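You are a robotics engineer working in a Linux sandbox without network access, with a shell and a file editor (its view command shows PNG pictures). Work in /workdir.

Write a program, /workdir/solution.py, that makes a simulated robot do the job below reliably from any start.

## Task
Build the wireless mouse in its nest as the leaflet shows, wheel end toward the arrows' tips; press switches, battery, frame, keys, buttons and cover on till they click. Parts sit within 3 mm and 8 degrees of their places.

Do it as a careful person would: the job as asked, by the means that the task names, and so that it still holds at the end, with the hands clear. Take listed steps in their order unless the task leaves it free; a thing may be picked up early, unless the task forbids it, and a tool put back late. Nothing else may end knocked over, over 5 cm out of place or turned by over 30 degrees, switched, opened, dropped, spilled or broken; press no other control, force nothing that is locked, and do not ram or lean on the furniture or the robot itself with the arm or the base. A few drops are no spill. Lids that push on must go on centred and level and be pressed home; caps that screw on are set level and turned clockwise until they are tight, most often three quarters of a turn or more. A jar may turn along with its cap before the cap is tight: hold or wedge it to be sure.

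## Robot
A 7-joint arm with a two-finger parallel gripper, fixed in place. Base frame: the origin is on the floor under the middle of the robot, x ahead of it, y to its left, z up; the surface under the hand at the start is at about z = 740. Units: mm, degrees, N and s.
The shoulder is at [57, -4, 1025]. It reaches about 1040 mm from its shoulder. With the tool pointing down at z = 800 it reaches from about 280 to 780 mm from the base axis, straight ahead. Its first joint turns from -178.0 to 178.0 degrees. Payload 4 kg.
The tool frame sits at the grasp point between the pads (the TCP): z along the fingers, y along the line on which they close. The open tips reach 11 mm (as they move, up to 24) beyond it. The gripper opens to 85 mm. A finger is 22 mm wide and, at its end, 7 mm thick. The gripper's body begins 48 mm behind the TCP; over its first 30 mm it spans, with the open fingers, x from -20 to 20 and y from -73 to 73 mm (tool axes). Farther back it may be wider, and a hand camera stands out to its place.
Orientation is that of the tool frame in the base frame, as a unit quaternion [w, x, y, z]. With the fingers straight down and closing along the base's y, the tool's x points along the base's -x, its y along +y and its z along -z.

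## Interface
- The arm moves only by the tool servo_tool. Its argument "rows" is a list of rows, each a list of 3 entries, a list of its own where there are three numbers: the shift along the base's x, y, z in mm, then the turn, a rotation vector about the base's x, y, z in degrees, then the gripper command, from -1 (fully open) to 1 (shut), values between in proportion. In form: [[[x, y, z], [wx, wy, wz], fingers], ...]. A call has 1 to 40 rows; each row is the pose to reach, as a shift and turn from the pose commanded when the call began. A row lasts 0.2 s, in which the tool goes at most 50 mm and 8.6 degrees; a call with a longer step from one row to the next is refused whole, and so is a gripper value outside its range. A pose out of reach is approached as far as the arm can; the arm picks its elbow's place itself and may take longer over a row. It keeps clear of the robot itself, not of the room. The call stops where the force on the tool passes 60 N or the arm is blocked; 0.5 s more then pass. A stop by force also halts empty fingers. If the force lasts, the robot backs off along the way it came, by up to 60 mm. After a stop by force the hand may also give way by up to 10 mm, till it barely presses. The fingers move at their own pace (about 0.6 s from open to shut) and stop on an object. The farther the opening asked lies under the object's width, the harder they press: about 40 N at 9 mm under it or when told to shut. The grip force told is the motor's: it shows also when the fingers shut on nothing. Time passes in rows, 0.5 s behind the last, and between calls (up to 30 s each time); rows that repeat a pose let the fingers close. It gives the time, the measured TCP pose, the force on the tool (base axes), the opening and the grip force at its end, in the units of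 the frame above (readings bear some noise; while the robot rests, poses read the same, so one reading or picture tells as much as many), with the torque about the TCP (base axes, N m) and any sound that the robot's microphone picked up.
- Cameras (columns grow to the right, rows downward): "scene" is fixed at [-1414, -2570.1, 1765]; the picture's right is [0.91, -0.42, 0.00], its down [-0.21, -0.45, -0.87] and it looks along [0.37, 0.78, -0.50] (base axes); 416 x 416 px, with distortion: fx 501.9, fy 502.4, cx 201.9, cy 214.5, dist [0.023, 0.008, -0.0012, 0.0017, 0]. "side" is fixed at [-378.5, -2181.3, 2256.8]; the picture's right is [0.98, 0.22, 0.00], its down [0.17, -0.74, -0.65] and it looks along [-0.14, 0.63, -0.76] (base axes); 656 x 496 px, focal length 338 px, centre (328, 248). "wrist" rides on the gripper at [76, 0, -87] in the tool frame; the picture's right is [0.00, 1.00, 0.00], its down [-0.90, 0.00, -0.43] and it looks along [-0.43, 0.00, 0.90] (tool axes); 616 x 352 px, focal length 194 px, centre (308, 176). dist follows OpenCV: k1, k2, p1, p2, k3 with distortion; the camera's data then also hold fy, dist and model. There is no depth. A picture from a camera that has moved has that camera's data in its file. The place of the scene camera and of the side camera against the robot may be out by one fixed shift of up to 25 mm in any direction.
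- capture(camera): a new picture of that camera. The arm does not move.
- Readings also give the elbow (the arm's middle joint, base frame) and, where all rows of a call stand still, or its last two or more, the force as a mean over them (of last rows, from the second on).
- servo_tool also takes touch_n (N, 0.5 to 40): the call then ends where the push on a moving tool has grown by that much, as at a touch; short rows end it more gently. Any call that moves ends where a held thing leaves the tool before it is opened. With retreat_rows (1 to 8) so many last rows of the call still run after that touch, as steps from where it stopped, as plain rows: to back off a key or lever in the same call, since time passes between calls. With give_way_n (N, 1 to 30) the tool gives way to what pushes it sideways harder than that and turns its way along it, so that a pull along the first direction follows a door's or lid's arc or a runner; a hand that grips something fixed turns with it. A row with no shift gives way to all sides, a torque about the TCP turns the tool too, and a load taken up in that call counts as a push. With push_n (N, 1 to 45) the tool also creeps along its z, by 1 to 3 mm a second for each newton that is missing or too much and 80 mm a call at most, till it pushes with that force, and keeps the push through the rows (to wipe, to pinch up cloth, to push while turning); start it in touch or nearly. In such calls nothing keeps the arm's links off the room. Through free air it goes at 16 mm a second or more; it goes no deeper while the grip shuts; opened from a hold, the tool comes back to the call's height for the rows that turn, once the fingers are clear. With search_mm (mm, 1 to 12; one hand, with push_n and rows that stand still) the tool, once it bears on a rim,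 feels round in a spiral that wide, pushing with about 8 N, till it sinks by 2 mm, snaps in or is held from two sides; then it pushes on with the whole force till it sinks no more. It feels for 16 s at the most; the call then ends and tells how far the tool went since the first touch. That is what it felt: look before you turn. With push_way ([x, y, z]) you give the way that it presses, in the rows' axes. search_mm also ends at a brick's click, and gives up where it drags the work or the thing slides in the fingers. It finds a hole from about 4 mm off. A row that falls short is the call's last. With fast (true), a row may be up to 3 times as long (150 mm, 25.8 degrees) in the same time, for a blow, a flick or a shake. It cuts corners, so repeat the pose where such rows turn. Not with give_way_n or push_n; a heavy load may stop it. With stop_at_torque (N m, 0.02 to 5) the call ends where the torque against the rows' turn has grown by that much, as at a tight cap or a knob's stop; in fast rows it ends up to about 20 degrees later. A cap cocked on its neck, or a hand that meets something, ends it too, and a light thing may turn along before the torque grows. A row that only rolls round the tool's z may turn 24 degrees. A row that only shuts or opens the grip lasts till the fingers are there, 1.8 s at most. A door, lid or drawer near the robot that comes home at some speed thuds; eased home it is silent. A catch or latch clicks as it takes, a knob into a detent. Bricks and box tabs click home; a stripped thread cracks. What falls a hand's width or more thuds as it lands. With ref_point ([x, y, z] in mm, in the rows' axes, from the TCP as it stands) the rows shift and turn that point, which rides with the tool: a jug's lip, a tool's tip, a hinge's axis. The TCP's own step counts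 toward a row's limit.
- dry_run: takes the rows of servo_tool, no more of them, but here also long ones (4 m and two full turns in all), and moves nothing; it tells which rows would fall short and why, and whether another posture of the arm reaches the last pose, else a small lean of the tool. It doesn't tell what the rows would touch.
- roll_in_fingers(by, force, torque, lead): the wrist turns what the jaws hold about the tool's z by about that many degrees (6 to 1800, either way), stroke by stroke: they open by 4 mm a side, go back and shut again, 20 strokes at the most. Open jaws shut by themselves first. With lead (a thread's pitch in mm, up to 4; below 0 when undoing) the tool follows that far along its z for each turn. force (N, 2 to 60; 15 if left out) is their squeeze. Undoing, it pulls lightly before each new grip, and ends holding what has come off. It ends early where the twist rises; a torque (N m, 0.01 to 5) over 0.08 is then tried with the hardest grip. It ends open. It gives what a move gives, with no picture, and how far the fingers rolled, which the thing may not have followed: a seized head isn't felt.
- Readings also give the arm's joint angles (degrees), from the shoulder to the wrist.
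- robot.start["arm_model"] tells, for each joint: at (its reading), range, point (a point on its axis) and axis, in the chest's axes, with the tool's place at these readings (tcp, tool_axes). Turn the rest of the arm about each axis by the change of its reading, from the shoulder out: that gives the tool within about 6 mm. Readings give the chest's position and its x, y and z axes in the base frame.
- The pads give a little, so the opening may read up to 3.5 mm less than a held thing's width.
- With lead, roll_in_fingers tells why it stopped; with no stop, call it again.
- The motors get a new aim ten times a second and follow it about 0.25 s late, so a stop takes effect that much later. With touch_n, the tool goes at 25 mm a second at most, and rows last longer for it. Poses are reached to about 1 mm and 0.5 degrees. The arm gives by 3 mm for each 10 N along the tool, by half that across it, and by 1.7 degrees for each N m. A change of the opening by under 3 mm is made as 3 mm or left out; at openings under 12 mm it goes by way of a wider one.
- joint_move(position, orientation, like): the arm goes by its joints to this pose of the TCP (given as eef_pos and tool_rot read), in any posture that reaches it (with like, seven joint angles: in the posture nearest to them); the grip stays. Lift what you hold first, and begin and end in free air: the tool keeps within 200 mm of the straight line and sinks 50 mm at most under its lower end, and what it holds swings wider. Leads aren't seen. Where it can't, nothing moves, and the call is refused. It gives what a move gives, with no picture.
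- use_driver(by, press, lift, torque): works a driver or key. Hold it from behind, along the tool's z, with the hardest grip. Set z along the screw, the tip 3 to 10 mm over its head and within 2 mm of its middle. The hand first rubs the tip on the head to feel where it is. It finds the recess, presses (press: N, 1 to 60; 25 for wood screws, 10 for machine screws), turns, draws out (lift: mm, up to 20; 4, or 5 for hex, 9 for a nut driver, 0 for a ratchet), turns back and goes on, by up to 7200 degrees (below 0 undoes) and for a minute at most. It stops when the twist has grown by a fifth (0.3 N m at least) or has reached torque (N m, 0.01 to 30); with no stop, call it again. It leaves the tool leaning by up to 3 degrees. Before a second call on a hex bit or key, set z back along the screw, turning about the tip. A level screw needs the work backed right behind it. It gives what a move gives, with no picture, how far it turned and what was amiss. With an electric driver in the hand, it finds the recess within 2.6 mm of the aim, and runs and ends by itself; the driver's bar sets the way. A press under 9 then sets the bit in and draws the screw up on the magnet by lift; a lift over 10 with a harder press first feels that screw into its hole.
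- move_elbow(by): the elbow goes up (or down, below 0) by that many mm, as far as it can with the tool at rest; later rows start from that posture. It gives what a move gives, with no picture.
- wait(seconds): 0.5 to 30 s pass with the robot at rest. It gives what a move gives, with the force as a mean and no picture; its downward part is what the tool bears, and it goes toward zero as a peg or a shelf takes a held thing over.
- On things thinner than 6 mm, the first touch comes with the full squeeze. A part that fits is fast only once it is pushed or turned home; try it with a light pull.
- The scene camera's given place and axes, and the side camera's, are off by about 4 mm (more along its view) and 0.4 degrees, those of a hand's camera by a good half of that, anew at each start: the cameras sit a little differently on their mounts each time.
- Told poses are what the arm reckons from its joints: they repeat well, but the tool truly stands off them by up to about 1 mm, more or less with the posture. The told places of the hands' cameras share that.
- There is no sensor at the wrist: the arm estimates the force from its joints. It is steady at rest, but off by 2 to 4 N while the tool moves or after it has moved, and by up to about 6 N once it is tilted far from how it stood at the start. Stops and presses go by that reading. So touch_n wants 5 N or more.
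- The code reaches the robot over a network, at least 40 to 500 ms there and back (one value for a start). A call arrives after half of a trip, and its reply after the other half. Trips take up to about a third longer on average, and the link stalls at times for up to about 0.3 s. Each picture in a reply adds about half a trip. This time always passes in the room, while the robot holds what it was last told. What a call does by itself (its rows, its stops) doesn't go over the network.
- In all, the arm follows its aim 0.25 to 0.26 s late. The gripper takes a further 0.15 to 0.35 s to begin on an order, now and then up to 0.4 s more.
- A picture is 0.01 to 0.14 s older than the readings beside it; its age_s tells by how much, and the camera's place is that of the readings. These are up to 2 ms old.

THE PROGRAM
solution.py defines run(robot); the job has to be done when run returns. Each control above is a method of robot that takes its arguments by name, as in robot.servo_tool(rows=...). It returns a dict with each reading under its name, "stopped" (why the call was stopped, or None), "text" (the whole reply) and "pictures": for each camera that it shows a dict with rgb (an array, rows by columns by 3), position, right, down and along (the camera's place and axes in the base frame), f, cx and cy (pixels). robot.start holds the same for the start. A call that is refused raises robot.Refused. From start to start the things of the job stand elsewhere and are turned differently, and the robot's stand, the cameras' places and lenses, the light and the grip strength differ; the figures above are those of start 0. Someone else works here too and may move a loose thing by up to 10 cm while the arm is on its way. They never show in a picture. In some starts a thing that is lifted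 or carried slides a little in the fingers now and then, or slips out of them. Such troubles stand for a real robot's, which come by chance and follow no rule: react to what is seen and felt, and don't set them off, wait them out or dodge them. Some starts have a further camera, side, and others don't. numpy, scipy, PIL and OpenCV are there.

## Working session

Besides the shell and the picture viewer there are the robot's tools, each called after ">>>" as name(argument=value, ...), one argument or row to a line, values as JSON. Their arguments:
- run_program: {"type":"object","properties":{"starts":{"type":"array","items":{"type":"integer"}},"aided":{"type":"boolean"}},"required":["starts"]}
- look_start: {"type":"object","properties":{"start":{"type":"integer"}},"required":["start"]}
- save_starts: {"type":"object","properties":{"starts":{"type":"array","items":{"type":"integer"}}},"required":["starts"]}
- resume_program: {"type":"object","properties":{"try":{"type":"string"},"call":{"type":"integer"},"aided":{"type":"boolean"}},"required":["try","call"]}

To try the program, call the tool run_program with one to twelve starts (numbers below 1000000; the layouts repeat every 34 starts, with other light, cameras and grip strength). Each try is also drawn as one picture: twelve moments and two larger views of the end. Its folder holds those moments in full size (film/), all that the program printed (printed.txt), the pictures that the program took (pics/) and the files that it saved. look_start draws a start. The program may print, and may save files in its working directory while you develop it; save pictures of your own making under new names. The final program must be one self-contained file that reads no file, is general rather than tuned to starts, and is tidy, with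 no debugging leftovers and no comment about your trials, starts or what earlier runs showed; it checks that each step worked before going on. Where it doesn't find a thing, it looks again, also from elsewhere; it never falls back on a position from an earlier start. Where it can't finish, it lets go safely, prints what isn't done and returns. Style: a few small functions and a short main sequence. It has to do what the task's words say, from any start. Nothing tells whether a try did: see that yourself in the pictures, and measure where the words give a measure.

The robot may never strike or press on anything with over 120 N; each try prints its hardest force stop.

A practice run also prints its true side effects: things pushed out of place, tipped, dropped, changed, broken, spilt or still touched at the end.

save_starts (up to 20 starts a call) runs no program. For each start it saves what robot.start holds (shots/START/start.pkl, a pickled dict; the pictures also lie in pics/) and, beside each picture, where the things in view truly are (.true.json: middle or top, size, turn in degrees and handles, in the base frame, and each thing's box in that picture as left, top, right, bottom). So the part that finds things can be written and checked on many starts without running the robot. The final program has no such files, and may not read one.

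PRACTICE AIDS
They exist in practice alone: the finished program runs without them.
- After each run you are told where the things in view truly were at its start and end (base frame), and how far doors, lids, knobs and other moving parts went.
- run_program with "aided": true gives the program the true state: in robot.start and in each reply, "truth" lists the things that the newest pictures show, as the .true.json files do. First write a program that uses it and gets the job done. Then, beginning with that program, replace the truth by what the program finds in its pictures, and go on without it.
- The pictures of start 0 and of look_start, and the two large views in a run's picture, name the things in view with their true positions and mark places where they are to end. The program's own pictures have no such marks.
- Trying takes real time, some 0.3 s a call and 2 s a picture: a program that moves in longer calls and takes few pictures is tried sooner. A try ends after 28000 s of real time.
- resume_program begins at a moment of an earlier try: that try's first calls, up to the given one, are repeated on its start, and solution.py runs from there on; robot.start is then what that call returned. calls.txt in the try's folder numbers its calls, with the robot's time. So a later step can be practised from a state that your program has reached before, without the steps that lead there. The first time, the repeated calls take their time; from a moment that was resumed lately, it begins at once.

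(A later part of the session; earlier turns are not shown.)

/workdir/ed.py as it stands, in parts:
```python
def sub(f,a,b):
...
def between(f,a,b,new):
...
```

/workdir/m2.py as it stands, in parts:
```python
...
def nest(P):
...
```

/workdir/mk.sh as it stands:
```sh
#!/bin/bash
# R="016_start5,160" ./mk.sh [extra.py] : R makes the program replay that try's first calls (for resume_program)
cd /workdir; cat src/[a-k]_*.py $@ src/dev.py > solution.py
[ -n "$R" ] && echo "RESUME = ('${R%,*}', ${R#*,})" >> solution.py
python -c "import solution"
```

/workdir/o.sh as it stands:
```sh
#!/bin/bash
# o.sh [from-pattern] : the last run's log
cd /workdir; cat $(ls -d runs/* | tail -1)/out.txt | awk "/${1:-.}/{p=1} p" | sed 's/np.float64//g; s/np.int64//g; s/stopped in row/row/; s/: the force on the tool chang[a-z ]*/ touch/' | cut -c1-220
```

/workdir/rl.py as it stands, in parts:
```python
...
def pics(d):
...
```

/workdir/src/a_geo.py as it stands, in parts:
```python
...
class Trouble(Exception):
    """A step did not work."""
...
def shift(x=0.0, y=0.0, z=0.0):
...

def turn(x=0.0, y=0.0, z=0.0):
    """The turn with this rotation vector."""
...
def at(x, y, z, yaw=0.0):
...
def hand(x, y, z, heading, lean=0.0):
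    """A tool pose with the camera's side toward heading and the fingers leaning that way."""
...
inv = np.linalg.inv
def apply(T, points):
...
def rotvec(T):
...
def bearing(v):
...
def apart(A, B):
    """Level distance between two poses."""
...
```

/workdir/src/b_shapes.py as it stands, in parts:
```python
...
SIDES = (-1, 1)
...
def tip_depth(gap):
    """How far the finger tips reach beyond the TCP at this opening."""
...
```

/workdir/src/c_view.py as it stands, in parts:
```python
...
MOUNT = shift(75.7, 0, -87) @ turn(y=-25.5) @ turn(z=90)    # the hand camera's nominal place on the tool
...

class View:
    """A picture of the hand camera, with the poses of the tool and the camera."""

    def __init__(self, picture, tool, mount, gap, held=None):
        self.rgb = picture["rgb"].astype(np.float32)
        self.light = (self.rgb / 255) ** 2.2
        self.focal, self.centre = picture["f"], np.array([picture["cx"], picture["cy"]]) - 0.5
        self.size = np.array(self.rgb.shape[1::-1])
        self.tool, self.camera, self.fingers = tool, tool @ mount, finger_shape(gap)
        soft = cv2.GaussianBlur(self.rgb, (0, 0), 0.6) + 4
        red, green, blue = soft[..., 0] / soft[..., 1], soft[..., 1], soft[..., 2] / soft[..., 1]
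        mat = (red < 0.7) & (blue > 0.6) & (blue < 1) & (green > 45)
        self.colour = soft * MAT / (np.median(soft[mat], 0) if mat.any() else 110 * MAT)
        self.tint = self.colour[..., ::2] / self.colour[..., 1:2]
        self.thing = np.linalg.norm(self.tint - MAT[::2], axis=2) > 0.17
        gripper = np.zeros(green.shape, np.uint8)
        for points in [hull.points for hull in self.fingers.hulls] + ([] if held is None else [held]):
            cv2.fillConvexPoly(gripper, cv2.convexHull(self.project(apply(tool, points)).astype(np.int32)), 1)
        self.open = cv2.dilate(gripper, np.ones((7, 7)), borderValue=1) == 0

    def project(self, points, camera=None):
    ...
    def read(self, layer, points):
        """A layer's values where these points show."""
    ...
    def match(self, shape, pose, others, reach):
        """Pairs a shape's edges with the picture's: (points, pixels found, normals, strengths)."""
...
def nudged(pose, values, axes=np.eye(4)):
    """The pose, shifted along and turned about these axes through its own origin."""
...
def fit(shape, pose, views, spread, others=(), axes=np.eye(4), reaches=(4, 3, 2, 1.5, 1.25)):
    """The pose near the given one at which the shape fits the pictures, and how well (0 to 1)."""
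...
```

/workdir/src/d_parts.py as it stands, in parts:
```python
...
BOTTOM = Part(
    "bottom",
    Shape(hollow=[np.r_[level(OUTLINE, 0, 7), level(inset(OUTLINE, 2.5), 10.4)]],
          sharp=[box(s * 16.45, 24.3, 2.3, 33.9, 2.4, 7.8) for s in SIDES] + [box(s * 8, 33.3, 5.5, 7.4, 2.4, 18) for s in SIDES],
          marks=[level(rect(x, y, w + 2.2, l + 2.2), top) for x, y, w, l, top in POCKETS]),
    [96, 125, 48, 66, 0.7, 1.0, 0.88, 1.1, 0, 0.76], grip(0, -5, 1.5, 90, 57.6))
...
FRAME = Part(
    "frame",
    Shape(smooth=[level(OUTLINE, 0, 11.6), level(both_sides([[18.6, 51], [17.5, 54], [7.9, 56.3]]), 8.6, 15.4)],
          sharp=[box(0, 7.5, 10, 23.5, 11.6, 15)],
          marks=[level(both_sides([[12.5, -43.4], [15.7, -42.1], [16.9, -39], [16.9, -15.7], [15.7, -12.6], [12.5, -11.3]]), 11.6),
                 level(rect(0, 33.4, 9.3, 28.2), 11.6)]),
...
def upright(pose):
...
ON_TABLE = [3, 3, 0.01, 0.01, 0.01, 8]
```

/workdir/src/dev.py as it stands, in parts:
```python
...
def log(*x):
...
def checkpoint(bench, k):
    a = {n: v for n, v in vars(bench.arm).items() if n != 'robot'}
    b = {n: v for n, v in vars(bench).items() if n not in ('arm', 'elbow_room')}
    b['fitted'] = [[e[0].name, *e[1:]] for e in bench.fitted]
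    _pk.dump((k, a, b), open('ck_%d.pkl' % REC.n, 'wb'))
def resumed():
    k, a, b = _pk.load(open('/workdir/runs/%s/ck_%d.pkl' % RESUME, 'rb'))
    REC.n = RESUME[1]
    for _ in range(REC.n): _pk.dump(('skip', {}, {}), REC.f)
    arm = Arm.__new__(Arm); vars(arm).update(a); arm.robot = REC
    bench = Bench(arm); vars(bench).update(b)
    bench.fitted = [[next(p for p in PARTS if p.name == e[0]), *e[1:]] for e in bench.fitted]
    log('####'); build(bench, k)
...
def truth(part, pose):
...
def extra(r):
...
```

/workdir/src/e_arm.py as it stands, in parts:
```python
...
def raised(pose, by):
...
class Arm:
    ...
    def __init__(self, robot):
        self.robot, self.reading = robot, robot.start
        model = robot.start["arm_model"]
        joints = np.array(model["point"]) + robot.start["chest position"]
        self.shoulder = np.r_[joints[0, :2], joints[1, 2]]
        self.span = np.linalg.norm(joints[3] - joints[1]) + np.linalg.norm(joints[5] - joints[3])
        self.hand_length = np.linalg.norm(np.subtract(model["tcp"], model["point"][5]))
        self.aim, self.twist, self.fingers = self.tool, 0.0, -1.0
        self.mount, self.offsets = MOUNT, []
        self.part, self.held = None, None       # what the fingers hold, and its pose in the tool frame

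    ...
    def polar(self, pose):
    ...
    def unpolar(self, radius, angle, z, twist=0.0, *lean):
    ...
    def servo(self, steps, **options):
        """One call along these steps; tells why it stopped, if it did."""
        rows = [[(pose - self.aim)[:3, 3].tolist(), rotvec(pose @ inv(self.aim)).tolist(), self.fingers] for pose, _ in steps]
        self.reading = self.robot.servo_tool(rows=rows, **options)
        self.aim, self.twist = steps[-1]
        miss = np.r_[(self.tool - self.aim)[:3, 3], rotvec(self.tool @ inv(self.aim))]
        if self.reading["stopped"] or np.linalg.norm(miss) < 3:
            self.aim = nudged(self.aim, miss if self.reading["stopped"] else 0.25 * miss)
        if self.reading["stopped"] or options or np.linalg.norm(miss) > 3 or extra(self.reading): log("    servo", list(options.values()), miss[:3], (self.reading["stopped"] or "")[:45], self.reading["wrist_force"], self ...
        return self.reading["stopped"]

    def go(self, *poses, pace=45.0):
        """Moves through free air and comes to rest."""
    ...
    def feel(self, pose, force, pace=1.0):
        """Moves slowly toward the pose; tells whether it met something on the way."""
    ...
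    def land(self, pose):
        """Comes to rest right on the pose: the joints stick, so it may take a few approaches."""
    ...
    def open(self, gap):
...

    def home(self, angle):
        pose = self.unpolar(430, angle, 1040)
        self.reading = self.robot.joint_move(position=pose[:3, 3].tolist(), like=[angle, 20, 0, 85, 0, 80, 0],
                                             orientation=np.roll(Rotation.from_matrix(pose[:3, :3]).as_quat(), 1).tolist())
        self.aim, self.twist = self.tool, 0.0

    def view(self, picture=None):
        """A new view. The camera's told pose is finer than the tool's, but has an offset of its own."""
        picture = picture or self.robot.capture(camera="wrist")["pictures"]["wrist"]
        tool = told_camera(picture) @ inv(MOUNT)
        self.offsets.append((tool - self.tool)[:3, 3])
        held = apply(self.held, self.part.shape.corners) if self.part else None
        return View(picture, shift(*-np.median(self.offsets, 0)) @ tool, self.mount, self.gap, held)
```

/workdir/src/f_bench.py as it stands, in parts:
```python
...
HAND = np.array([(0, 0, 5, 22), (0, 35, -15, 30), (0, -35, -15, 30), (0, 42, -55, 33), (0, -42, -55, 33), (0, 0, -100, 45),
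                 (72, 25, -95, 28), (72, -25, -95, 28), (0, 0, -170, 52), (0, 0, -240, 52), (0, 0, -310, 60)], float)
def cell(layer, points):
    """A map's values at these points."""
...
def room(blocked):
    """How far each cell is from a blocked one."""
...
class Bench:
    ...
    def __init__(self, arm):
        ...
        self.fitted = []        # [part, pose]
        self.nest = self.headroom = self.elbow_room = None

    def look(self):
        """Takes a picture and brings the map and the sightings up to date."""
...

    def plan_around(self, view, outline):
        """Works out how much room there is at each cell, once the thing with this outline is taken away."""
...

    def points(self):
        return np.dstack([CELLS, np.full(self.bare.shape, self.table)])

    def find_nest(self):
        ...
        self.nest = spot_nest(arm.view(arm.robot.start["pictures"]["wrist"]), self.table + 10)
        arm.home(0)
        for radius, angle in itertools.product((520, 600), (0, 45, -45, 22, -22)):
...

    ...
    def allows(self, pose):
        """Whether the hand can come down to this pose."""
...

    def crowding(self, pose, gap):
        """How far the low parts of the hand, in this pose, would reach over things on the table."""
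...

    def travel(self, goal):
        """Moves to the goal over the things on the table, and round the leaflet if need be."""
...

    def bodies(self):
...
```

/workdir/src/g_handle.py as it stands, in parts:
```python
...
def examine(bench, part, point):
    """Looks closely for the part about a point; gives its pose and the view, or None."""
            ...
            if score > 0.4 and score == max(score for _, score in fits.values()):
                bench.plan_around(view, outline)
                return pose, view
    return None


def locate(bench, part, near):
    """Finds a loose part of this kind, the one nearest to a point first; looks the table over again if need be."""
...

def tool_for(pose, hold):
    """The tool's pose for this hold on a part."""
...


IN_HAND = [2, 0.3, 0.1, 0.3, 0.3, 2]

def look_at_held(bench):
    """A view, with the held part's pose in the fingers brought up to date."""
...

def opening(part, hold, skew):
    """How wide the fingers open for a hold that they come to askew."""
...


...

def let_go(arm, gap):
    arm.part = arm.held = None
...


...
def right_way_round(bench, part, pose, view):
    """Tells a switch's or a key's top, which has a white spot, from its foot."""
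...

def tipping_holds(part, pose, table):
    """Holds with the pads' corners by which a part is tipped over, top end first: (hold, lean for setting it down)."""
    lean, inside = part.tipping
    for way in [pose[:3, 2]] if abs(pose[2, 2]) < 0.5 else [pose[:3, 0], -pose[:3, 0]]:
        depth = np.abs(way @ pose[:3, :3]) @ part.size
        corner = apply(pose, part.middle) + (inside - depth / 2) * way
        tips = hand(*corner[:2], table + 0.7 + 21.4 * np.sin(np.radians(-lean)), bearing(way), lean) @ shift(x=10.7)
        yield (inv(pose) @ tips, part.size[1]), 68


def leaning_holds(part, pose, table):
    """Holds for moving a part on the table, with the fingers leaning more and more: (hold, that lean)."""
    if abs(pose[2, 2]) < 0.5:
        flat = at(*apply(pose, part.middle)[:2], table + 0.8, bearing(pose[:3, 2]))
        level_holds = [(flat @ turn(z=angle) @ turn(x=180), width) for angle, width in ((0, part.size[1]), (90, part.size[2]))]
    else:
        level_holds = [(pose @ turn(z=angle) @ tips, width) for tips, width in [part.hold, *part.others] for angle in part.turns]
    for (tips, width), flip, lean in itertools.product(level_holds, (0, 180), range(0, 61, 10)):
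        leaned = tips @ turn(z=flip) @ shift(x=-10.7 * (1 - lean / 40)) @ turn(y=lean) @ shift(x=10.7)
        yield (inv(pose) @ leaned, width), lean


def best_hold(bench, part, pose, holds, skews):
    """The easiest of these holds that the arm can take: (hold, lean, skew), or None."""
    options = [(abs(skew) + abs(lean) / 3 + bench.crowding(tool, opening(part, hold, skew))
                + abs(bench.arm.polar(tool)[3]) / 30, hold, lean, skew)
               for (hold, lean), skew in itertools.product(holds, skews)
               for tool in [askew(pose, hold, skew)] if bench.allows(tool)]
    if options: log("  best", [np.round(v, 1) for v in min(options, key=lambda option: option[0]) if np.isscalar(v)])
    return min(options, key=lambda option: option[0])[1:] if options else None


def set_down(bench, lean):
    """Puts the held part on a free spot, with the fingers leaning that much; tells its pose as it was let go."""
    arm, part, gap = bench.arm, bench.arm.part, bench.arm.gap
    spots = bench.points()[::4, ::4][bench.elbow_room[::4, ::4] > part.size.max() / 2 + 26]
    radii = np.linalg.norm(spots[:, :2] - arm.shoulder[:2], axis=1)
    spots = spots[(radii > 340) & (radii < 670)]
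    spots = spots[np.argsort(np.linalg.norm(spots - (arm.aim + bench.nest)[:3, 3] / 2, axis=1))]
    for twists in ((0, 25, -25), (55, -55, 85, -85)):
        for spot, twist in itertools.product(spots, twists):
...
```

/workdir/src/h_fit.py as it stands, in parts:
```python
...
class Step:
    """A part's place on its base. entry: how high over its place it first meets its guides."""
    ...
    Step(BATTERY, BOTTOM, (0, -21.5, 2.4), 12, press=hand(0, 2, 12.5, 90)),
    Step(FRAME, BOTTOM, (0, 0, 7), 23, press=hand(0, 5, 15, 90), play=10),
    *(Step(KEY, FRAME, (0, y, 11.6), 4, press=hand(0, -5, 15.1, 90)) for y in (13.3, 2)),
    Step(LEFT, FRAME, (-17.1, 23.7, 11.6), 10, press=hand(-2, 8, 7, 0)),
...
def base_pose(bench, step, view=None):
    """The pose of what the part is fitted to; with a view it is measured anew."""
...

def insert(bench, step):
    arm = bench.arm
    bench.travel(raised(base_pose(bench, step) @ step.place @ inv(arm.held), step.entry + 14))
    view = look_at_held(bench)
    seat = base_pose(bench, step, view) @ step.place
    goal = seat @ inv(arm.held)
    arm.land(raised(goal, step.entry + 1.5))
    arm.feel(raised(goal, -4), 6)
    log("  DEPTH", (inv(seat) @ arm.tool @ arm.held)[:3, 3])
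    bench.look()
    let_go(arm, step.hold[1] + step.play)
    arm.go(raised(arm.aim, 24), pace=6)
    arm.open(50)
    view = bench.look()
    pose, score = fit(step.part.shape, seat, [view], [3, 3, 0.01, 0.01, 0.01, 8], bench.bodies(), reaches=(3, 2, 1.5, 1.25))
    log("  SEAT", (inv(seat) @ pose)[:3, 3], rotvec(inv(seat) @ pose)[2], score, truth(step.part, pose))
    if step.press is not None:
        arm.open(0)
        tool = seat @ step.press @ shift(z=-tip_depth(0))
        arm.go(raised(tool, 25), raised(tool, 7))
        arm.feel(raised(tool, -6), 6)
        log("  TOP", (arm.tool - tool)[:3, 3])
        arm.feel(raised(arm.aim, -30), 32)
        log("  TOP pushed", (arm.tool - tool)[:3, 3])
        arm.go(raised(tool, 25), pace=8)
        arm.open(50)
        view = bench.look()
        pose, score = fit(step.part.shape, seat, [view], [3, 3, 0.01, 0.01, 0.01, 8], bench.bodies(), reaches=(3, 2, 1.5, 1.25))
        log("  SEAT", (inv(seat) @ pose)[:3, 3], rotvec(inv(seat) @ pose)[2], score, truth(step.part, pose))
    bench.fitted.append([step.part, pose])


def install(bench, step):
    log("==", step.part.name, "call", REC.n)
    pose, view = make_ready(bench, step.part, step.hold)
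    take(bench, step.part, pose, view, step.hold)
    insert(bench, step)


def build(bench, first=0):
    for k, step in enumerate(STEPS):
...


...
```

```bash
cd /workdir; python - <<'E'
from ed import *
between('e_arm.py','    def home(self','    def view(','''    def swing(self, pose):
        """Goes to a pose well over the table by the joints, ending with the elbow up and the wrist unrolled."""
        _, angle, _, twist, _, lean, _ = self.polar(pose)
        self.reading = self.robot.joint_move(position=pose[:3, 3].tolist(), like=[angle, 35, 0, 105, 0, 45 - 1.9 * lean, twist],
                                             orientation=np.roll(Rotation.from_matrix(pose[:3, :3]).as_quat(), 1).tolist())
        self.aim, self.twist = self.tool, twist
        log("    swing", self.reading["joint angles"], self.reading["stopped"])

''')
sub('e_arm.py','''        self.aim, self.twist = steps[-1]
''','''        self.aim, self.twist = steps[-1]
        self.clicked |= "snap" in str(self.reading.get("heard"))
''')
sub('e_arm.py','''        self.mount, self.offsets = MOUNT, []
''','''        self.mount, self.offsets, self.clicked = MOUNT, [], False
''')
sub('f_bench.py','arm.home(0)','arm.swing(arm.unpolar(430, 0, self.table + 300))')
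between('f_bench.py','    def plan_around','    def points','')
between('f_bench.py','    def crowding','    def travel','')
sub('f_bench.py','self.nest = self.headroom = self.elbow_room = None','self.nest = self.headroom = None')
sub('g_handle.py','''                bench.plan_around(view, outline)
''','''                view.others = view.thing & ~covered(view.thing.shape, [outline], 2)
''')
sub('c_view.py','''        gripper = np.zeros(green.shape, np.uint8)
        for points in [hull.points for hull in self.fingers.hulls] + ([] if held is None else [held]):
            cv2.fillConvexPoly(gripper, cv2.convexHull(self.project(apply(tool, points)).astype(np.int32)), 1)
        self.open = cv2.dilate(gripper, np.ones((7, 7)), borderValue=1) == 0
''','''        solids = [hull.points for hull in self.fingers.hulls] + ([] if held is None else [held])
        self.open = ~covered(green.shape, [self.project(apply(tool, points)) for points in solids], 3)
''')
sub('c_view.py','''class View:''','''def covered(size, clouds, margin):
    """A mask of the picture's border and of the convex hulls of these clouds of pixels, widened by a margin."""
    mask = np.zeros(size, np.uint8)
    for pixels in clouds:
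        cv2.fillConvexPoly(mask, cv2.convexHull(np.rint(pixels).astype(np.int32)), 1)
    return cv2.dilate(mask, np.ones((2 * margin + 1,) * 2), borderValue=1) > 0


class View:''')
between('g_handle.py','def opening(','def let_go','''class Grasp:
    """A hold on a part that lies in this pose: the fingers come to it askew by some degrees, open by some play."""

    def __init__(self, part, pose, hold, skew=0, play=12):
        self.part, self.pose, self.hold, self.skew, self.play = part, pose, hold, skew, play
        self.gap = min(85, hold[1] + play + min(24, part.size.max()) * np.sin(np.radians(abs(skew))))

    def tool(self, pose):
        return nudged(pose @ self.hold[0], [0, 0, 0, 0, 0, self.skew]) @ shift(z=-tip_depth(self.hold[1]))

    def effort(self, bench, view):
        """Grows with the skew, the lean, the wrist's twist, and the share of the fingers that is over other things."""
        tool, tip = self.tool(self.pose), tip_depth(self.gap)
        soles = apply(tool, [(x, s * (self.gap / 2 + out), tip - back) for x in (-11, -5, 0, 5, 11) for s in SIDES
                             for out, back in ((1, 0), (4, 0), (8, 0), (8, 8), (14, 11))])
        low = soles[:, 2] < bench.table + 12
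        soles[:, 2] = bench.table + 3
        _, _, _, twist, _, lean, _ = bench.arm.polar(tool)
        self.crowding = view.read(view.others, soles)[low].sum()
        return 5 * self.crowding + abs(self.skew) + abs(lean) / 3 + abs(twist) / 30 - self.play


def easiest(bench, view, part, pose, holds, skews=(0,)):
    """The easiest way to take a part by one of these holds, or None if the arm can take none."""
    grasps = [Grasp(part, pose, hold, skew, play) for hold in holds for skew in skews for play in (12, 8, 5)]
    best = min((grasp for grasp in grasps if bench.allows(grasp.tool(pose))), key=lambda grasp: grasp.effort(bench, view), default=None)
    if best: log("  grasp skew", best.skew, "play", best.play, "crowd", best.crowding, bench.arm.polar(best.tool(pose))[[0, 3, 5]])
    return best


def take(bench, grasp, above):
    """Looks at the part once more from just over it, then grips and lifts it."""
    arm, part, pose, width = bench.arm, grasp.part, grasp.pose, grasp.hold[1]
    arm.open(grasp.gap)
    bench.travel(raised(grasp.tool(pose), 26))
    view = bench.look()
    seen, score = fit(part.shape, pose, [view], ON_TABLE, reaches=(3, 2, 1.5, 1.25))
    if score < 0.4 or apart(seen, pose) > 3:
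        raise Trouble("it has been moved")
    pose, _ = fit(part.shape, pose, [above, view], [3, 3, 0.5, 0.01, 0.01, 8], reaches=(2, 1.5, 1.25))
    goal = grasp.tool(pose)
    arm.feel(goal, 7, pace=3)
    if arm.tool[2, 3] - goal[2, 3] > 1.6:
        raise Trouble("the fingers met something")
    arm.open(0)
    miss = (inv(arm.tool) @ goal)[:3, 3]
    log("  grip", arm.gap, width, miss, "hover", score, (seen - pose)[:3, 3])
    if not width - 4 < arm.gap < width + 2.5:
        raise Trouble("the fingers missed it")
    arm.part, arm.held = part, shift(miss[0], 0, miss[2] + tip_depth(width)) @ inv(grasp.hold[0])
    arm.go(raised(goal, 22), pace=8)
    look_at_held(bench)


''')
between('g_handle.py','def tool_for(','IN_HAND =','')
between('g_handle.py','def tipping_holds(',None,'''def tipping_holds(part, pose, table):
    """Holds with the pads' corners by which a part is tipped over, so that its top end comes up."""
    lean, inside = part.tipping
    for way in [pose[:3, 2]] if abs(pose[2, 2]) < 0.5 else [pose[:3, 0], -pose[:3, 0]]:
        depth = np.abs(way @ pose[:3, :3]) @ part.size
        corner = apply(pose, part.middle) + (inside - depth / 2) * way
        tips = hand(*corner[:2], table + 0.7 + 21.4 * np.sin(np.radians(-lean)), bearing(way), lean) @ shift(x=10.7)
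        yield inv(pose) @ tips, part.size[1]


def turned_holds(part, holds):
    """These holds, on every side of the part that looks the same."""
    return [(turn(z=angle) @ tips, width) for tips, width in holds for angle in part.turns]


def leaning_holds(part, pose, table):
    """Holds for moving a part on the table, with the fingers leaning more and more."""
    if abs(pose[2, 2]) < 0.5:
        flat = inv(pose) @ at(*apply(pose, part.middle)[:2], table + 0.8, bearing(pose[:3, 2]))
        holds = [(flat @ hand(0, 0, 0, 0), part.size[1]), (flat @ hand(0, 0, 0, 90), part.size[2])]
    else:
        holds = turned_holds(part, part.others) + turned_holds(part, [part.hold])[:1]
    for (tips, width), flip, lean in itertools.product(holds, (0, 180), range(0, 61, 10)):
        yield tips @ turn(z=flip) @ shift(x=-10.7 * (1 - lean / 40)) @ turn(y=lean) @ shift(x=10.7), width


def free_spot(bench, lean):
    """The tool's pose for putting the held part down with this lean, where the table is bare under the whole hand."""
    arm, part, space = bench.arm, bench.arm.part, room(~bench.bare)
    spots = bench.points()[::4, ::4][(space > part.size.max() / 2 + 26)[::4, ::4] & (bench.headroom > 130)[::4, ::4]]
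    spots = spots[abs(np.linalg.norm(spots[:, :2] - arm.shoulder[:2], axis=1) - 505) < 165]
    spots = spots[np.argsort(np.linalg.norm(spots - (arm.aim + bench.nest)[:3, 3] / 2, axis=1))]
    for twists in ((0, 25, -25), (55, -55, 85, -85)):
        for spot, twist in itertools.product(spots, twists):
            tool = hand(0, 0, 0, bearing(spot - arm.shoulder) + twist, lean)
            corners = apply(tool @ arm.held, part.shape.corners)
            tool = shift(*spot - np.r_[corners.mean(0)[:2], corners[:, 2].min()]) @ tool
            balls = apply(tool, HAND[:, :3])
            if bench.allows(tool) and np.all((cell(space, balls) > HAND[:, 3]) | (balls[:, 2] - HAND[:, 3] > bench.table + 22)):
                log("  spot", spot, twist, lean)
                return tool
    raise Trouble("there is no free spot to put it")


def set_down(bench, lean):
    """Puts the held part on a free spot, with the fingers leaning that much; tells where it is."""
    arm, tool = bench.arm, free_spot(bench, lean)
    radius, angle = arm.polar(tool)[:2]
    upright_over, leaning_over = arm.unpolar(radius - 30, angle, bench.table + 130), raised(tool, 105)
    if lean > 15:
        bench.travel(upright_over)
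        arm.swing(leaning_over)
    bench.travel(raised(tool, 25))
    look_at_held(bench)
    arm.go(raised(tool, 6), pace=8)
    arm.feel(raised(tool, -3), 5)
    point = apply(arm.tool @ arm.held, arm.part.middle)
    let_go(arm, arm.gap + 12)
    arm.go(raised(arm.aim, 15), pace=8)
    if lean > 15:
        arm.go(leaning_over)
        arm.swing(upright_over)
    return point


def pick_up(bench, part, hold):
    """Finds a part, stands it up or fetches it if need be, and takes it by this hold."""
    near, moved = bench.nest[:3, 3], False
    for _ in range(5):
        pose, view = (moved and examine(bench, part, near)) or locate(bench, part, near)
        if part.tipping:
            pose = right_way_round(bench, part, pose, view)
        if upright(pose):
            grasp = easiest(bench, view, part, pose, turned_holds(part, [hold]))
            if grasp:
                take(bench, grasp, view)
                bench.arm.held = bench.arm.held @ grasp.hold[0] @ inv(hold[0])
                return
        grasp, lean = None if upright(pose) else easiest(bench, view, part, pose, tipping_holds(part, pose, bench.table)), 68
        if not grasp:
            grasp = easiest(bench, view, part, pose, leaning_holds(part, pose, bench.table), (0, 12, -12, 24, -24))
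            if not grasp:
                raise Trouble("it is out of reach")
            lean = bench.arm.polar(grasp.tool(pose))[5]
        take(bench, grasp, view)
        near, moved = set_down(bench, lean), True
    raise Trouble("it couldn't be brought into a position to take it")
''')
between('h_fit.py','def insert(','def build(','''def insert(bench, step):
    arm = bench.arm
    bench.travel(raised(base_pose(bench, step) @ step.place @ inv(arm.held), step.entry + 14))
    view = look_at_held(bench)
    seat = base_pose(bench, step, view) @ step.place
    goal = seat @ inv(arm.held)
    arm.land(raised(goal, step.entry + 1.5))
    arm.clicked = False
    arm.feel(raised(goal, -4), 6)
    log("  DEPTH", (inv(seat) @ arm.tool @ arm.held)[:3, 3])
    bench.look()
    let_go(arm, step.hold[1] + step.play)
    arm.go(raised(arm.aim, 24), pace=6)
    arm.open(50)
    view = bench.look()
    pose, score = fit(step.part.shape, seat, [view], [3, 3, 0.01, 0.01, 0.01, 8], bench.bodies(), reaches=(3, 2, 1.5, 1.25))
    log("  SEAT", (inv(seat) @ pose)[:3, 3], rotvec(inv(seat) @ pose)[2], score, truth(step.part, pose))
    if step.press is not None and not arm.clicked:
        arm.open(0)
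        tool = seat @ step.press @ shift(z=-tip_depth(0))
        arm.go(raised(tool, 25), raised(tool, 7))
        arm.feel(raised(tool, -6), 6)
        top = (arm.tool - tool)[2, 3]
        arm.feel(raised(arm.aim, -30), 32)
        log("  TOP", top, (arm.tool - tool)[:3, 3], "CLICK" if arm.clicked else "NOCLICK")
        arm.go(raised(tool, 25), pace=8)
        arm.open(50)
        view = bench.look()
        pose, score = fit(step.part.shape, seat, [view], [3, 3, 0.01, 0.01, 0.01, 8], bench.bodies(), reaches=(3, 2, 1.5, 1.25))
        log("  SEAT", (inv(seat) @ pose)[:3, 3], rotvec(inv(seat) @ pose)[2], score, truth(step.part, pose))
    bench.fitted.append([step.part, pose])


def install(bench, step):
    log("==", step.part.name, "call", REC.n)
    for _ in range(4):
        try:
            pick_up(bench, step.part, step.hold)
            return insert(bench, step)
        except Trouble as trouble:
            log("  TROUBLE", REC.n, trouble)
            arm = bench.arm
            if arm.part and arm.gap > 3 and "left the tool" not in str(trouble):
                raise
            let_go(arm, max(arm.gap, 30))
            arm.go(raised(arm.aim, 25))
    raise Trouble("gave up")


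''')
sub('h_fit.py','Step(FRAME, BOTTOM, (0, 0, 7), 23','Step(FRAME, BOTTOM, (0, 0, 7.5), 23')
sub('h_fit.py','(0, y, 11.6), 4','(0, y, 12.3), 4')
sub('e_arm.py','''        if self.reading["stopped"] or options or np.linalg.norm(miss) > 3 or extra(self.reading): log(''','''        if (self.reading["stopped"] and not options) or (np.linalg.norm(miss) > 3 and not self.reading["stopped"]) or extra(self.reading): log(''')
sub('dev.py',"if n not in ('arm', 'elbow_room')","if n != 'arm'")
sub('dev.py',"arm.robot = REC","arm.robot = REC; arm.clicked = False")
E
R=021_start5,413 ./mk.sh
```

```text
(no output)
```

>>> resume_program(
  try="021_start5",
  call=413,
  aided=true,
)

```text
start 5: the program ran to its end; ended at 928 s after 123 calls; force stops 0; side effects: none; picture: runs/022_start5/film.png
truly, at the start (base frame, mm): mouse bottom middle [400.0, -112.0, 749.0], turned 117.0 degrees; mouse board middle [467.0, 130.0, 757.0], turned -83.0 degrees; scroll wheel middle [603.0, 294.0, 758.0], turned -25.0 degrees; brass weight middle [530.0, 111.0, 747.0], turned -101.0 degrees; brass weight middle [614.0, -159.0, 747.0], turned 99.0 degrees; brass weight middle [538.0, -251.0, 747.0], turned -130.0 degrees; micro switch middle [404.0, 232.0, 743.0], turned -62.0 degrees; micro switch middle [505.0, -81.0, 743.0], turned 71.0 degrees; battery pack middle [524.0, -303.0, 746.0], turned 108.0 degrees; mouse frame middle [628.0, -74.0, 748.0], turned -91.0 degrees; speed key middle [393.0, 9.0, 743.0], turned -106.0 degrees; speed key middle [528.0, -176.0, 743.0], turned -104.0 degrees; left mouse button middle [434.0, -349.0, 748.0], turned 81.0 degrees; right mouse button middle [634.0, -264.0, 748.0], turned -146.0 degrees; palm cover middle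 [294.0, -221.0, 748.0], turned -48.0 degrees; trackball board middle [544.0, -385.0, 757.0], turned -90.0 degrees
truly, at the end (base frame, mm): mouse bottom middle [535.0, 30.0, 759.0], turned -90.0 degrees; mouse board middle [551.0, 30.0, 763.0], turned -90.0 degrees; scroll wheel middle [568.0, 30.0, 766.0], turned 1.0 degrees; brass weight middle [498.0, 44.0, 759.0], turned 169.0 degrees; brass weight middle [498.0, 30.0, 759.0], turned 33.0 degrees; brass weight middle [498.0, 16.0, 759.0], turned 170.0 degrees; battery pack middle [513.0, 30.0, 759.0], turned 90.0 degrees; mouse frame middle [535.0, 30.0, 766.0], turned -91.0 degrees; speed key middle [548.0, 30.0, 778.0], turned -91.0 degrees; speed key middle [537.0, 30.0, 778.0], turned -90.0 degrees; left mouse button middle [559.0, 47.0, 778.0], turned -91.0 degrees; right mouse button middle [559.0, 13.0, 778.0], turned -90.0 degrees; palm cover middle [504.0, 30.0, 779.0], turned -91.0 degrees; board rest middle [459.0, 129.0, 746.0], turned -83.0 degrees; mouse leaflet middle [819.0, -5.0, 873.0], turned -95.0 degrees; board rest middle [544.0, -385.0, 746.0], turned -90.0 degrees
```

```bash
cd /workdir; ./o.sh
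```

```text
####
== key call 413
  examine key [17.3  11.07  1.4   0.48  1.01] {'key': 0.8} [ 531.77 -169.94  743.81] -111.3 T[ 1.  -1.   0.8] y-7 t90 z[740.0, 747.0]
  white [-0.02 -0.04]
  white [ 0.51 -0.04]
  grasp skew 0 play 12 crowd 0 [501.43 -89.37 -12.  ]
  grip 9.3 8.6 [-0.22  0.07 -0.42] hover 0.8 [-1.06  0.81 -0.22]
  held [-0.68 -0.05  0.  ] [-0.   -0.02 -0.72] 0.71 9.3 z 766.78 T[-0.1 -0.1 -0.2] y-52 t90 z[763.0, 771.0]
  spot [ 540.   -248.    740.46] 25 68
    swing [-71.2, 53.0, -23.0, 134.9, 45.5, -57.4, 17.8] None
  held [-0.53  0.16  0.  ] [0.01 0.02 1.58] 0.75 9.0 z 765.78 T[ 0.1 -0.4  0.2] y-180 t11 z[765.0, 781.0]
    swing [-21.0, 35.0, 11.5, 92.5, -7.9, 53.3, 6.9] None
  examine key [11.39 10.07  1.31  0.54  0.96] {'key': 0.84} [ 538.01 -248.48  740.46] -182.55 T[-1.  -0.5  0. ] y0 t0 z[740.0, 755.0]
  white [0.89 0.  ]
  grasp skew 0 play 12 crowd 0 [536.58 -65.62  -0.  ]
  grip 7.0 6.7 [0.13 0.08 0.39] hover 0.85 [-0.24  0.    0.11]
  held [-0.47  0.12  0.  ] [0.   0.02 0.39] 0.8 7.0 z 762.18 T[-0.3 -0.2 -0.3] y-1 t1 z[762.0, 778.0]
  held [-0.   -0.01  0.  ] [ 0.02  0.02 -0.3 ] 0.79 7.0 z 788.13 T[-0.2 -0.7  0.7] y-1 t1 z[788.0, 803.0]
  base frame [-0.03 -0.26  0.  ] 0.01 0.67 in nest [-0.14 -0.18  7.  ] -0.82
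    servo [6] [-0.01 -0.14  4.68] row 9 touch[-0.1, 0.0, -1.9] 7.0 [('heard', 'snap')]
  DEPTH [0.26 0.15 0.71]
  SEAT [0.11 0.45 0.  ] 0.02 0.72 T[-1.  -0.4 -0.7] y-0 t0 z[770.0, 786.0]
== left button call 458
  examine left button [57.35 22.51  0.8   0.92  1.77] {'left button': 0.55, 'right button': 0.95} [ 631.52 -261.19  740.46] 33.16 T[197.7  87.9   0.4] y-48 t0 z[740.0, 756.0]
  examine left button [54.54 23.76  0.81  0.92  1.79] {'left button': 0.95, 'right button': 0.61} [ 433.65 -349.08  740.46] 81.05 T[-0.3  0.1  0.4] y0 t0 z[740.0, 756.0]
  grasp skew 0 play 12 crowd 0 [511.49 124.1    0.  ]
  grip 55.7 55.6 [-0.23  0.26  0.24] hover 0.88 [0.19 0.08 0.11]
  held [0.77 0.05 0.  ] [ 0.03 -0.03  0.59] 0.81 55.7 z 762.21 T[-0.2 -0.2  0.1] y-1 t0 z[762.0, 778.0]
  held [-0.    0.03 -0.01] [ 0.04 -0.04 -0.02] 0.84 55.7 z 793.24 T[-0.3 -0.9  0.1] y-1 t0 z[793.0, 809.0]
  base frame [-0.11  0.24  0.  ] -0.01 0.65 in nest [-0.24  0.07  7.  ] -0.83
  DEPTH [-0.31  0.2   4.  ]
  SEAT [-1.37  0.07 -0.  ] 2.03 0.71 T[-1.1  0.7 -2. ] y2 t0 z[771.0, 787.0]
    servo [32] [-0.5  0.3 28.8] row 20: the force on the tool chan [-2.6, 1.7, 3.6] 0.0 [('heard', 'snap')]
  TOP 4.81 [-0.35 -0.35  3.61] CLICK
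  SEAT [-0.43 -0.06  0.  ] -0.13 0.83 T[-1.3 -0.2 -1. ] y-0 t0 z[770.0, 786.0]
== right button call 486
  examine right button [57.63 22.46  0.79  0.93  1.9 ] {'left button': 0.59, 'right button': 0.93} [ 633.36 -264.59  740.46] -145.9 T[-0.5 -0.4  0.4] y0 t0 z[740.0, 756.0]
  grasp skew 0 play 12 crowd 0 [ 631.6  -121.13    0.  ]
  grip 55.7 55.6 [ 0.21 -0.13 -0.14] hover 0.81 [-0.09  0.01  0.03]
  held [-0.13  0.13 -0.01] [-0.06 -0.01  1.14] 0.74 55.7 z 761.9 T[-0.9 -0.  -1.2] y-1 t1 z[762.0, 779.0]
  held [ 0.02  0.05 -0.  ] [-0.04 -0.01 -0.09] 0.63 55.7 z 792.94 T[ 0.   0.1 -0.2] y-1 t1 z[793.0, 810.0]
  base frame [-0.15 -0.06  0.  ] -0.46 0.69 in nest [-0.39  0.01  7.  ] -1.28
  DEPTH [0.09 0.56 4.38]
  SEAT [-0.63  0.69  0.  ] -0.63 0.78 T[-0.4  1.1 -2. ] y-1 t0 z[771.0, 787.0]
    servo [6] [-0.29  0.15  9.81] row 8 touch[0.8, 0.2, 0.0] 0.0 [('heard', 'snap')]
  TOP 3.81 [0.41 0.05 3.81] CLICK
  SEAT [-0.43  0.74  0.  ] 0.14 0.7 T[-0.3 -0.1 -1. ] y-0 t0 z[770.0, 786.0]
== cover call 511
  examine cover [53.95 49.37  0.8   0.95  1.62] {'cover': 0.92} [ 293.7  -220.86  740.46] -48.12 T[-0.2  0.2  0.8] y-0 t0 z[740.0, 757.0]
  grasp skew 0 play 12 crowd 0 [323.03  82.96  -0.  ]
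  grip 57.9 58 [ 0.31 -0.13  0.06] hover 0.8 [0.1  0.12 0.31]
  held [0.19 0.16 0.01] [ 0.02  0.   -0.28] 0.77 57.9 z 761.96 T[ 0.5 -0.1  0.3] y-0 t0 z[762.0, 779.0]
  held [0.07 0.06 0.02] [ 0.01  0.05 -0.08] 0.73 57.9 z 792.55 T[ 0.2 -0.1 -0.1] y-0 t1 z[792.0, 810.0]
  base frame [0.32 0.53 0.  ] -0.68 0.52 in nest [-0.06  0.53  7.  ] -1.96
  DEPTH [ 0.03 -0.15  2.42]
  SEAT [1.06 0.25 0.  ] -1.18 0.6 T[ 0.   0.8 -2.6] y-2 t0 z[771.0, 788.0]
    servo [32] [-0.1  0.7 28.6] row 19: the force on the tool chan [-1.0, 1.0, 1.8] 0.0 [('heard', 'snap')]
  TOP 2.21 [0.34 0.51 0.81] CLICK
  SEAT [ 0.99 -0.38  0.  ] 1.35 0.8 T[-0.6 -0.1 -1.6] y0 t0 z[770.0, 787.0]
```

```bash
cd /workdir; mkdir -p bak; cp -r src bak/src_022; python - <<'E'
from rl import *
P=pics('022_start5')
a=cv2.resize(P[-1]['rgb'][0:200,170:450,::-1],None,fx=3,fy=3,interpolation=cv2.INTER_CUBIC)
cv2.imwrite('v/a.png',a)
print([ (t['name'],t['centre'],t['tilt'],t['foot_top_z']) for t in P[-1]['truth']])
E
ls v; ./mk.sh
```

```text
[('mouse bottom', [535.0, 30.0, 759.0], 0, [750.0, 768.0]), ('mouse board', [551.0, 30.0, 763.0], 0, [758.0, 767.0]), ('scroll wheel', [568.0, 30.0, 766.0], 90, [751.0, 781.0]), ('brass weight', [498.0, 44.0, 759.0], 0, [752.0, 766.0]), ('brass weight', [498.0, 30.0, 759.0], 0, [752.0, 766.0]), ('brass weight', [498.0, 16.0, 759.0], 0, [752.0, 766.0]), ('battery pack', [513.0, 30.0, 759.0], 0, [753.0, 766.0]), ('mouse frame', [535.0, 30.0, 766.0], 0, [758.0, 774.0]), ('speed key', [548.0, 30.0, 778.0], 0, [770.0, 786.0]), ('speed key', [537.0, 30.0, 778.0], 0, [770.0, 786.0]), ('left mouse button', [559.0, 47.0, 778.0], 0, [770.0, 786.0]), ('right mouse button', [559.0, 13.0, 778.0], 0, [770.0, 786.0]), ('palm cover', [504.0, 30.0, 779.0], 0, [770.0, 787.0]), ('board rest', [459.0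, 129.0, 746.0], 0, [740.0, 752.0]), ('mouse leaflet', [819.0, -5.0, 873.0], 0, [740.0, 1005.0]), ('board rest', [544.0, -385.0, 746.0], 0, [740.0, 752.0])]
a.png
b.png
c.png
l0.png
l1.png
l2.png
l3.png
l4.png
l5.png
l6.png
```

View /workdir/v/a.png

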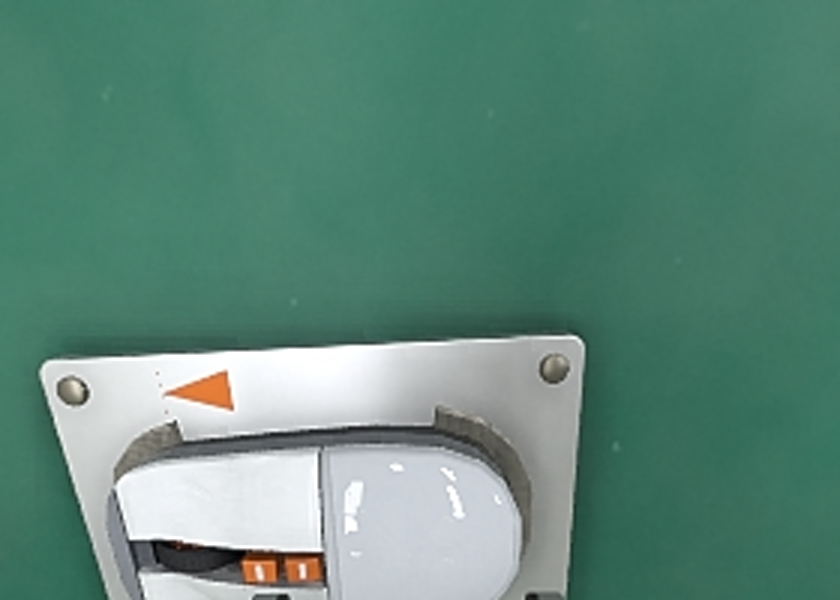

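```bash
cd /workdir; cat > s.py <<'E'
import glob,sys,re,numpy as np
ds=sorted(glob.glob('runs/*')); n=sys.argv[1] if len(sys.argv)>1 else ds[-1][5:8]
for d in ds:
    if not d.startswith('runs/'+n): continue
    L=open(d+'/out.txt').read().split('\n'); cur=''; print('#',d)
    for i,l in enumerate(L):
        if l.startswith('=='): cur=l[3:]
        bad='TROUBLE' in l or 'NOCLICK' in l or 'Error' in l or 'Trouble:' in l or 'NOTE' in l or ('servo' in l and 'snap' not in l)
        m=re.match(r'  (held|SEAT) \[([^\]]*)\]',l)
        if m and np.abs(np.array(m.group(2).split(),float)).max()>1.6: bad=True
        t=re.search(r'T\[([^\]]*)\] y\S+ t(\d+)',l)
        if l.startswith('  held') and t and np.abs(np.array(t.group(1).split(),float)).max()>2: bad=True
        if 'grasp' in l and not ('skew 0 play 12 crowd 0' in l): bad=True
        if bad: print('  ',cur,'|',l.strip().replace('np.float64','')[:170])
    print('   last:',cur)
E
```

```text
(no output)
```

>>> run_program(
  starts=[1,2,6,9],
  aided=true,
)

```text
start 1: the program ran to its end; ended at 930 s after 484 calls; force stops 0; side effects: mouse key1 is still touched; picture: runs/023_start1/film.png
truly, at the start (base frame, mm): mouse bottom middle [446.0, 172.0, 749.0], turned -3.0 degrees; sensor lens middle [639.0, 162.0, 746.0], turned 16.0 degrees; mouse board middle [575.0, 209.0, 757.0], turned -69.0 degrees; scroll wheel middle [690.0, 261.0, 758.0], turned -17.0 degrees; battery pack middle [538.0, -198.0, 746.0], turned -134.0 degrees; mouse frame middle [386.0, -107.0, 748.0], turned -49.0 degrees; speed key middle [588.0, -326.0, 743.0], turned 126.0 degrees; left mouse button middle [679.0, 102.0, 748.0], turned 122.0 degrees; right mouse button middle [466.0, -296.0, 748.0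], turned -46.0 degrees; palm cover middle [418.0, 21.0, 748.0], turned -138.0 degrees; board rest middle [568.0, 206.0, 746.0], turned -69.0 degrees
truly, at the end (base frame, mm): mouse bottom middle [585.0, -20.0, 759.0], turned -90.0 degrees; scroll wheel middle [619.0, -20.0, 766.0], turned 0.0 degrees; brass weight middle [548.0, -20.0, 759.0], turned -12.0 degrees; brass weight middle [548.0, -6.0, 759.0], turned -180.0 degrees; brass weight middle [548.0, -34.0, 759.0], turned 140.0 degrees; battery pack middle [563.0, -20.0, 759.0], turned 90.0 degrees; mouse frame middle [585.0, -20.0, 766.0], turned -90.0 degrees; speed key middle [588.0, -326.0, 743.0], turned 126.0 degrees; speed key middle [533.0, -144.0, 844.0], turned 162.0 degrees; left mouse button middle [679.0, 102.0, 748.0], turned 122.0 degrees; right mouse button middle [466.0, -296.0, 748.0], turned -46.0 degrees; palm cover middle [418.0, 21.0, 748.0], turned -138.0 degrees; trackball board middle [594.0, -435.0, 757.0], turned -90.0 degrees; board rest middle [594.0, -435.0, 746.0], turned -90.0 degrees; mouse leaflet middle [861.0, -16.0, 873.0], turned -87.0 degrees; red ball middle [699.0, -435.0, 765.0], turned -90.0 degrees
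~~~~~~~~~~~~^^
Refused: it found no way there; nothing moved

start 2: the program ran to its end; ended at 1278 s after 598 calls; force stops 0; side effects: none; picture: runs/023_start2/film.png
truly, at the start (base frame, mm): mouse bottom middle [105.0, 421.0, 749.0], turned -142.0 degrees; sensor lens middle [428.0, 511.0, 746.0], turned -40.0 degrees; brass weight middle [294.0, 280.0, 747.0], turned -45.0 degrees; brass weight middle [743.0, 326.0, 747.0], turned -92.0 degrees; brass weight middle [659.0, 73.0, 747.0], turned 65.0 degrees; micro switch middle [385.0, 489.0, 743.0], turned 136.0 degrees; battery pack middle [516.0, 324.0, 746.0], turned 132.0 degrees; mouse frame middle [612.0, 392.0, 748.0], turned 16.0 degrees; speed key middle [573.0, 514.0, 743.0], turned -27.0 degrees; speed key middle [611.0, 217.0, 743.0], turned -99.0 degrees; left mouse button middle [668.0, 263.0, 748.0], turned 76.0 degrees; right mouse button middle [559.0, 190.0, 748.0], turned 53.0 degrees; palm cover middle [510.0, 118.0, 748.0], turned 78.0 degrees; trackball board middle [763.0, 148.0, 757.0], turned -45.0 degrees; board rest middle [763.0, 148.0, 746.0], turned -45.0 degrees
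truly, at the end (base frame, mm): mouse bottom middle [463.0, 435.0, 759.0], turned -45.0 degrees; scroll wheel middle [487.0, 458.0, 766.0], turned 45.0 degrees; brass weight middle [427.0, 419.0, 759.0], turned -148.0 degrees; brass weight middle [437.0, 408.0, 759.0], turned 165.0 degrees; brass weight middle [447.0, 399.0, 759.0], turned 3.0 degrees; battery pack middle [448.0, 420.0, 760.0], turned 135.0 degrees; mouse frame middle [463.0, 435.0, 766.0], turned -45.0 degrees; speed key middle [472.0, 444.0, 778.0], turned -45.0 degrees; speed key middle [456.0, 415.0, 773.0], turned -44.0 degrees; left mouse button middle [468.0, 464.0, 778.0], turned -46.0 degrees; right mouse button middle [492.0, 440.0, 778.0], turned -44.0 degrees; palm cover middle [441.0, 413.0, 781.0], turned -44.0 degrees; board rest middle [246.0, 446.0, 746.0], turned -8.0 degrees; wheel stand middle [277.0, 623.0, 750.0], turned -33.0 degrees; mouse leaflet middle [657.0, 623.0, 873.0], turned -43.0 degrees; board rest middle [763.0, 148.0, 746.0], turned -45.0 degrees

start 6: the program ran to its end; ended at 298 s after 154 calls; force stops 0; side effects: none; picture: runs/023_start6/film.png
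truly, at the start (base frame, mm): mouse bottom middle [436.0, 44.0, 749.0], turned 5.0 degrees; mouse board middle [637.0, 133.0, 757.0], turned -68.0 degrees; scroll wheel middle [505.0, 196.0, 758.0], turned 5.0 degrees; brass weight middle [481.0, -127.0, 747.0], turned -90.0 degrees; battery pack middle [656.0, -331.0, 746.0], turned -16.0 degrees; mouse frame middle [564.0, -135.0, 748.0], turned -90.0 degrees; speed key middle [450.0, -150.0, 743.0], turned 86.0 degrees; left mouse button middle [696.0, -142.0, 748.0], turned -179.0 degrees; right mouse button middle [333.0, -318.0, 748.0], turned 171.0 degrees; palm cover middle [384.0, -210.0, 748.0], turned -53.0 degrees; wheel stand middle [505.0, 196.0, 750.0], turned -85.0 degrees
truly, at the end (base frame, mm): mouse bottom middle [584.0, -20.0, 759.0], turned -90.0 degrees; sensor lens middle [581.0, -20.0, 759.0], turned 91.0 degrees; mouse board middle [599.0, -20.0, 763.0], turned -90.0 degrees; brass weight middle [481.0, -127.0, 747.0], turned -90.0 degrees; brass weight middle [642.0, -151.0, 747.0], turned 94.0 degrees; micro switch middle [655.0, -84.0, 743.0], turned 92.0 degrees; mouse frame middle [564.0, -135.0, 748.0], turned -90.0 degrees; speed key middle [450.0, -150.0, 743.0], turned 86.0 degrees; speed key middle [679.0, -205.0, 743.0], turned 136.0 degrees; left mouse button middle [696.0, -142.0, 748.0], turned -179.0 degrees; right mouse button middle [333.0, -318.0, 748.0], turned 171.0 degrees; palm cover middle [384.0, -210.0, 748.0], turned -53.0 degrees; board rest middle [630.0, 130.0, 746.0], turned -68.0 degrees; mouse leaflet middle [880.0, -27.0, 873.0], turned -92.0 degrees; red ball middle [699.0, -435.0, 765.0], turned -90.0 degrees; board rest middle [594.0, -435.0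, 746.0], turned -90.0 degrees
   install(bench, step)
    ~~~~~~~^^^^^^^^^^^^^
  File "solution.py", line 1007, in install
    raise Trouble("gave up")
<run_path>.Trouble: gave up

start 9: the program ran to its end; ended at 1259 s after 648 calls; force stops 0; side effects: none; picture: runs/023_start9/film.png
truly, at the start (base frame, mm): mouse bottom middle [548.0, 143.0, 749.0], turned -120.0 degrees; sensor lens middle [372.0, 195.0, 746.0], turned -166.0 degrees; mouse board middle [613.0, 251.0, 757.0], turned -86.0 degrees; scroll wheel middle [464.0, 333.0, 758.0], turned -17.0 degrees; brass weight middle [706.0, 153.0, 747.0], turned 115.0 degrees; brass weight middle [627.0, -245.0, 747.0], turned -14.0 degrees; brass weight middle [544.0, -220.0, 747.0], turned 101.0 degrees; micro switch middle [641.0, 353.0, 743.0], turned -41.0 degrees; micro switch middle [454.0, 15.0, 743.0], turned -120.0 degrees; micro switch middle [459.0, 234.0, 743.0], turned 1.0 degrees; battery pack middle [443.0, -147.0, 746.0], turned 134.0 degrees; mouse frame middle [524.0, -67.0, 748.0], turned 73.0 degrees; speed key middle [522.0, -326.0, 743.0], turned -62.0 degrees; speed key middle [463.0, 51.0, 743.0], turned -154.0 degrees; left mouse button middle [360.0, -97.0, 748.0], turned 74.0 degrees; right mouse button middle [523.0, -271.0, 748.0], turned 29.0 degrees
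truly, at the end (base frame, mm): mouse bottom middle [585.0, 30.0, 759.0], turned -90.0 degrees; mouse board middle [601.0, 30.0, 763.0], turned -90.0 degrees; scroll wheel middle [618.0, 30.0, 766.0], turned 0.0 degrees; brass weight middle [548.0, 44.0, 759.0], turned 14.0 degrees; brass weight middle [548.0, 16.0, 759.0], turned -79.0 degrees; brass weight middle [548.0, 30.0, 759.0], turned 29.0 degrees; battery pack middle [564.0, 30.0, 760.0], turned 90.0 degrees; mouse frame middle [585.0, 30.0, 766.0], turned -90.0 degrees; speed key middle [587.0, 30.0, 778.0], turned -90.0 degrees; speed key middle [598.0, 30.0, 778.0], turned 89.0 degrees; left mouse button middle [609.0, 47.0, 778.0], turned -91.0 degrees; right mouse button middle [609.0, 13.0, 778.0], turned -89.0 degrees; palm cover middle [554.0, 30.0, 779.0], turned -90.0 degrees; board rest middle [605.0, 251.0, 746.0], turned -86.0 degrees; mouse leaflet middle [865.0, -6.0, 873.0], turned -89.0 degrees; trackball board middle [594.0, -385.0, 757.0], turned -90.0 degrees
```

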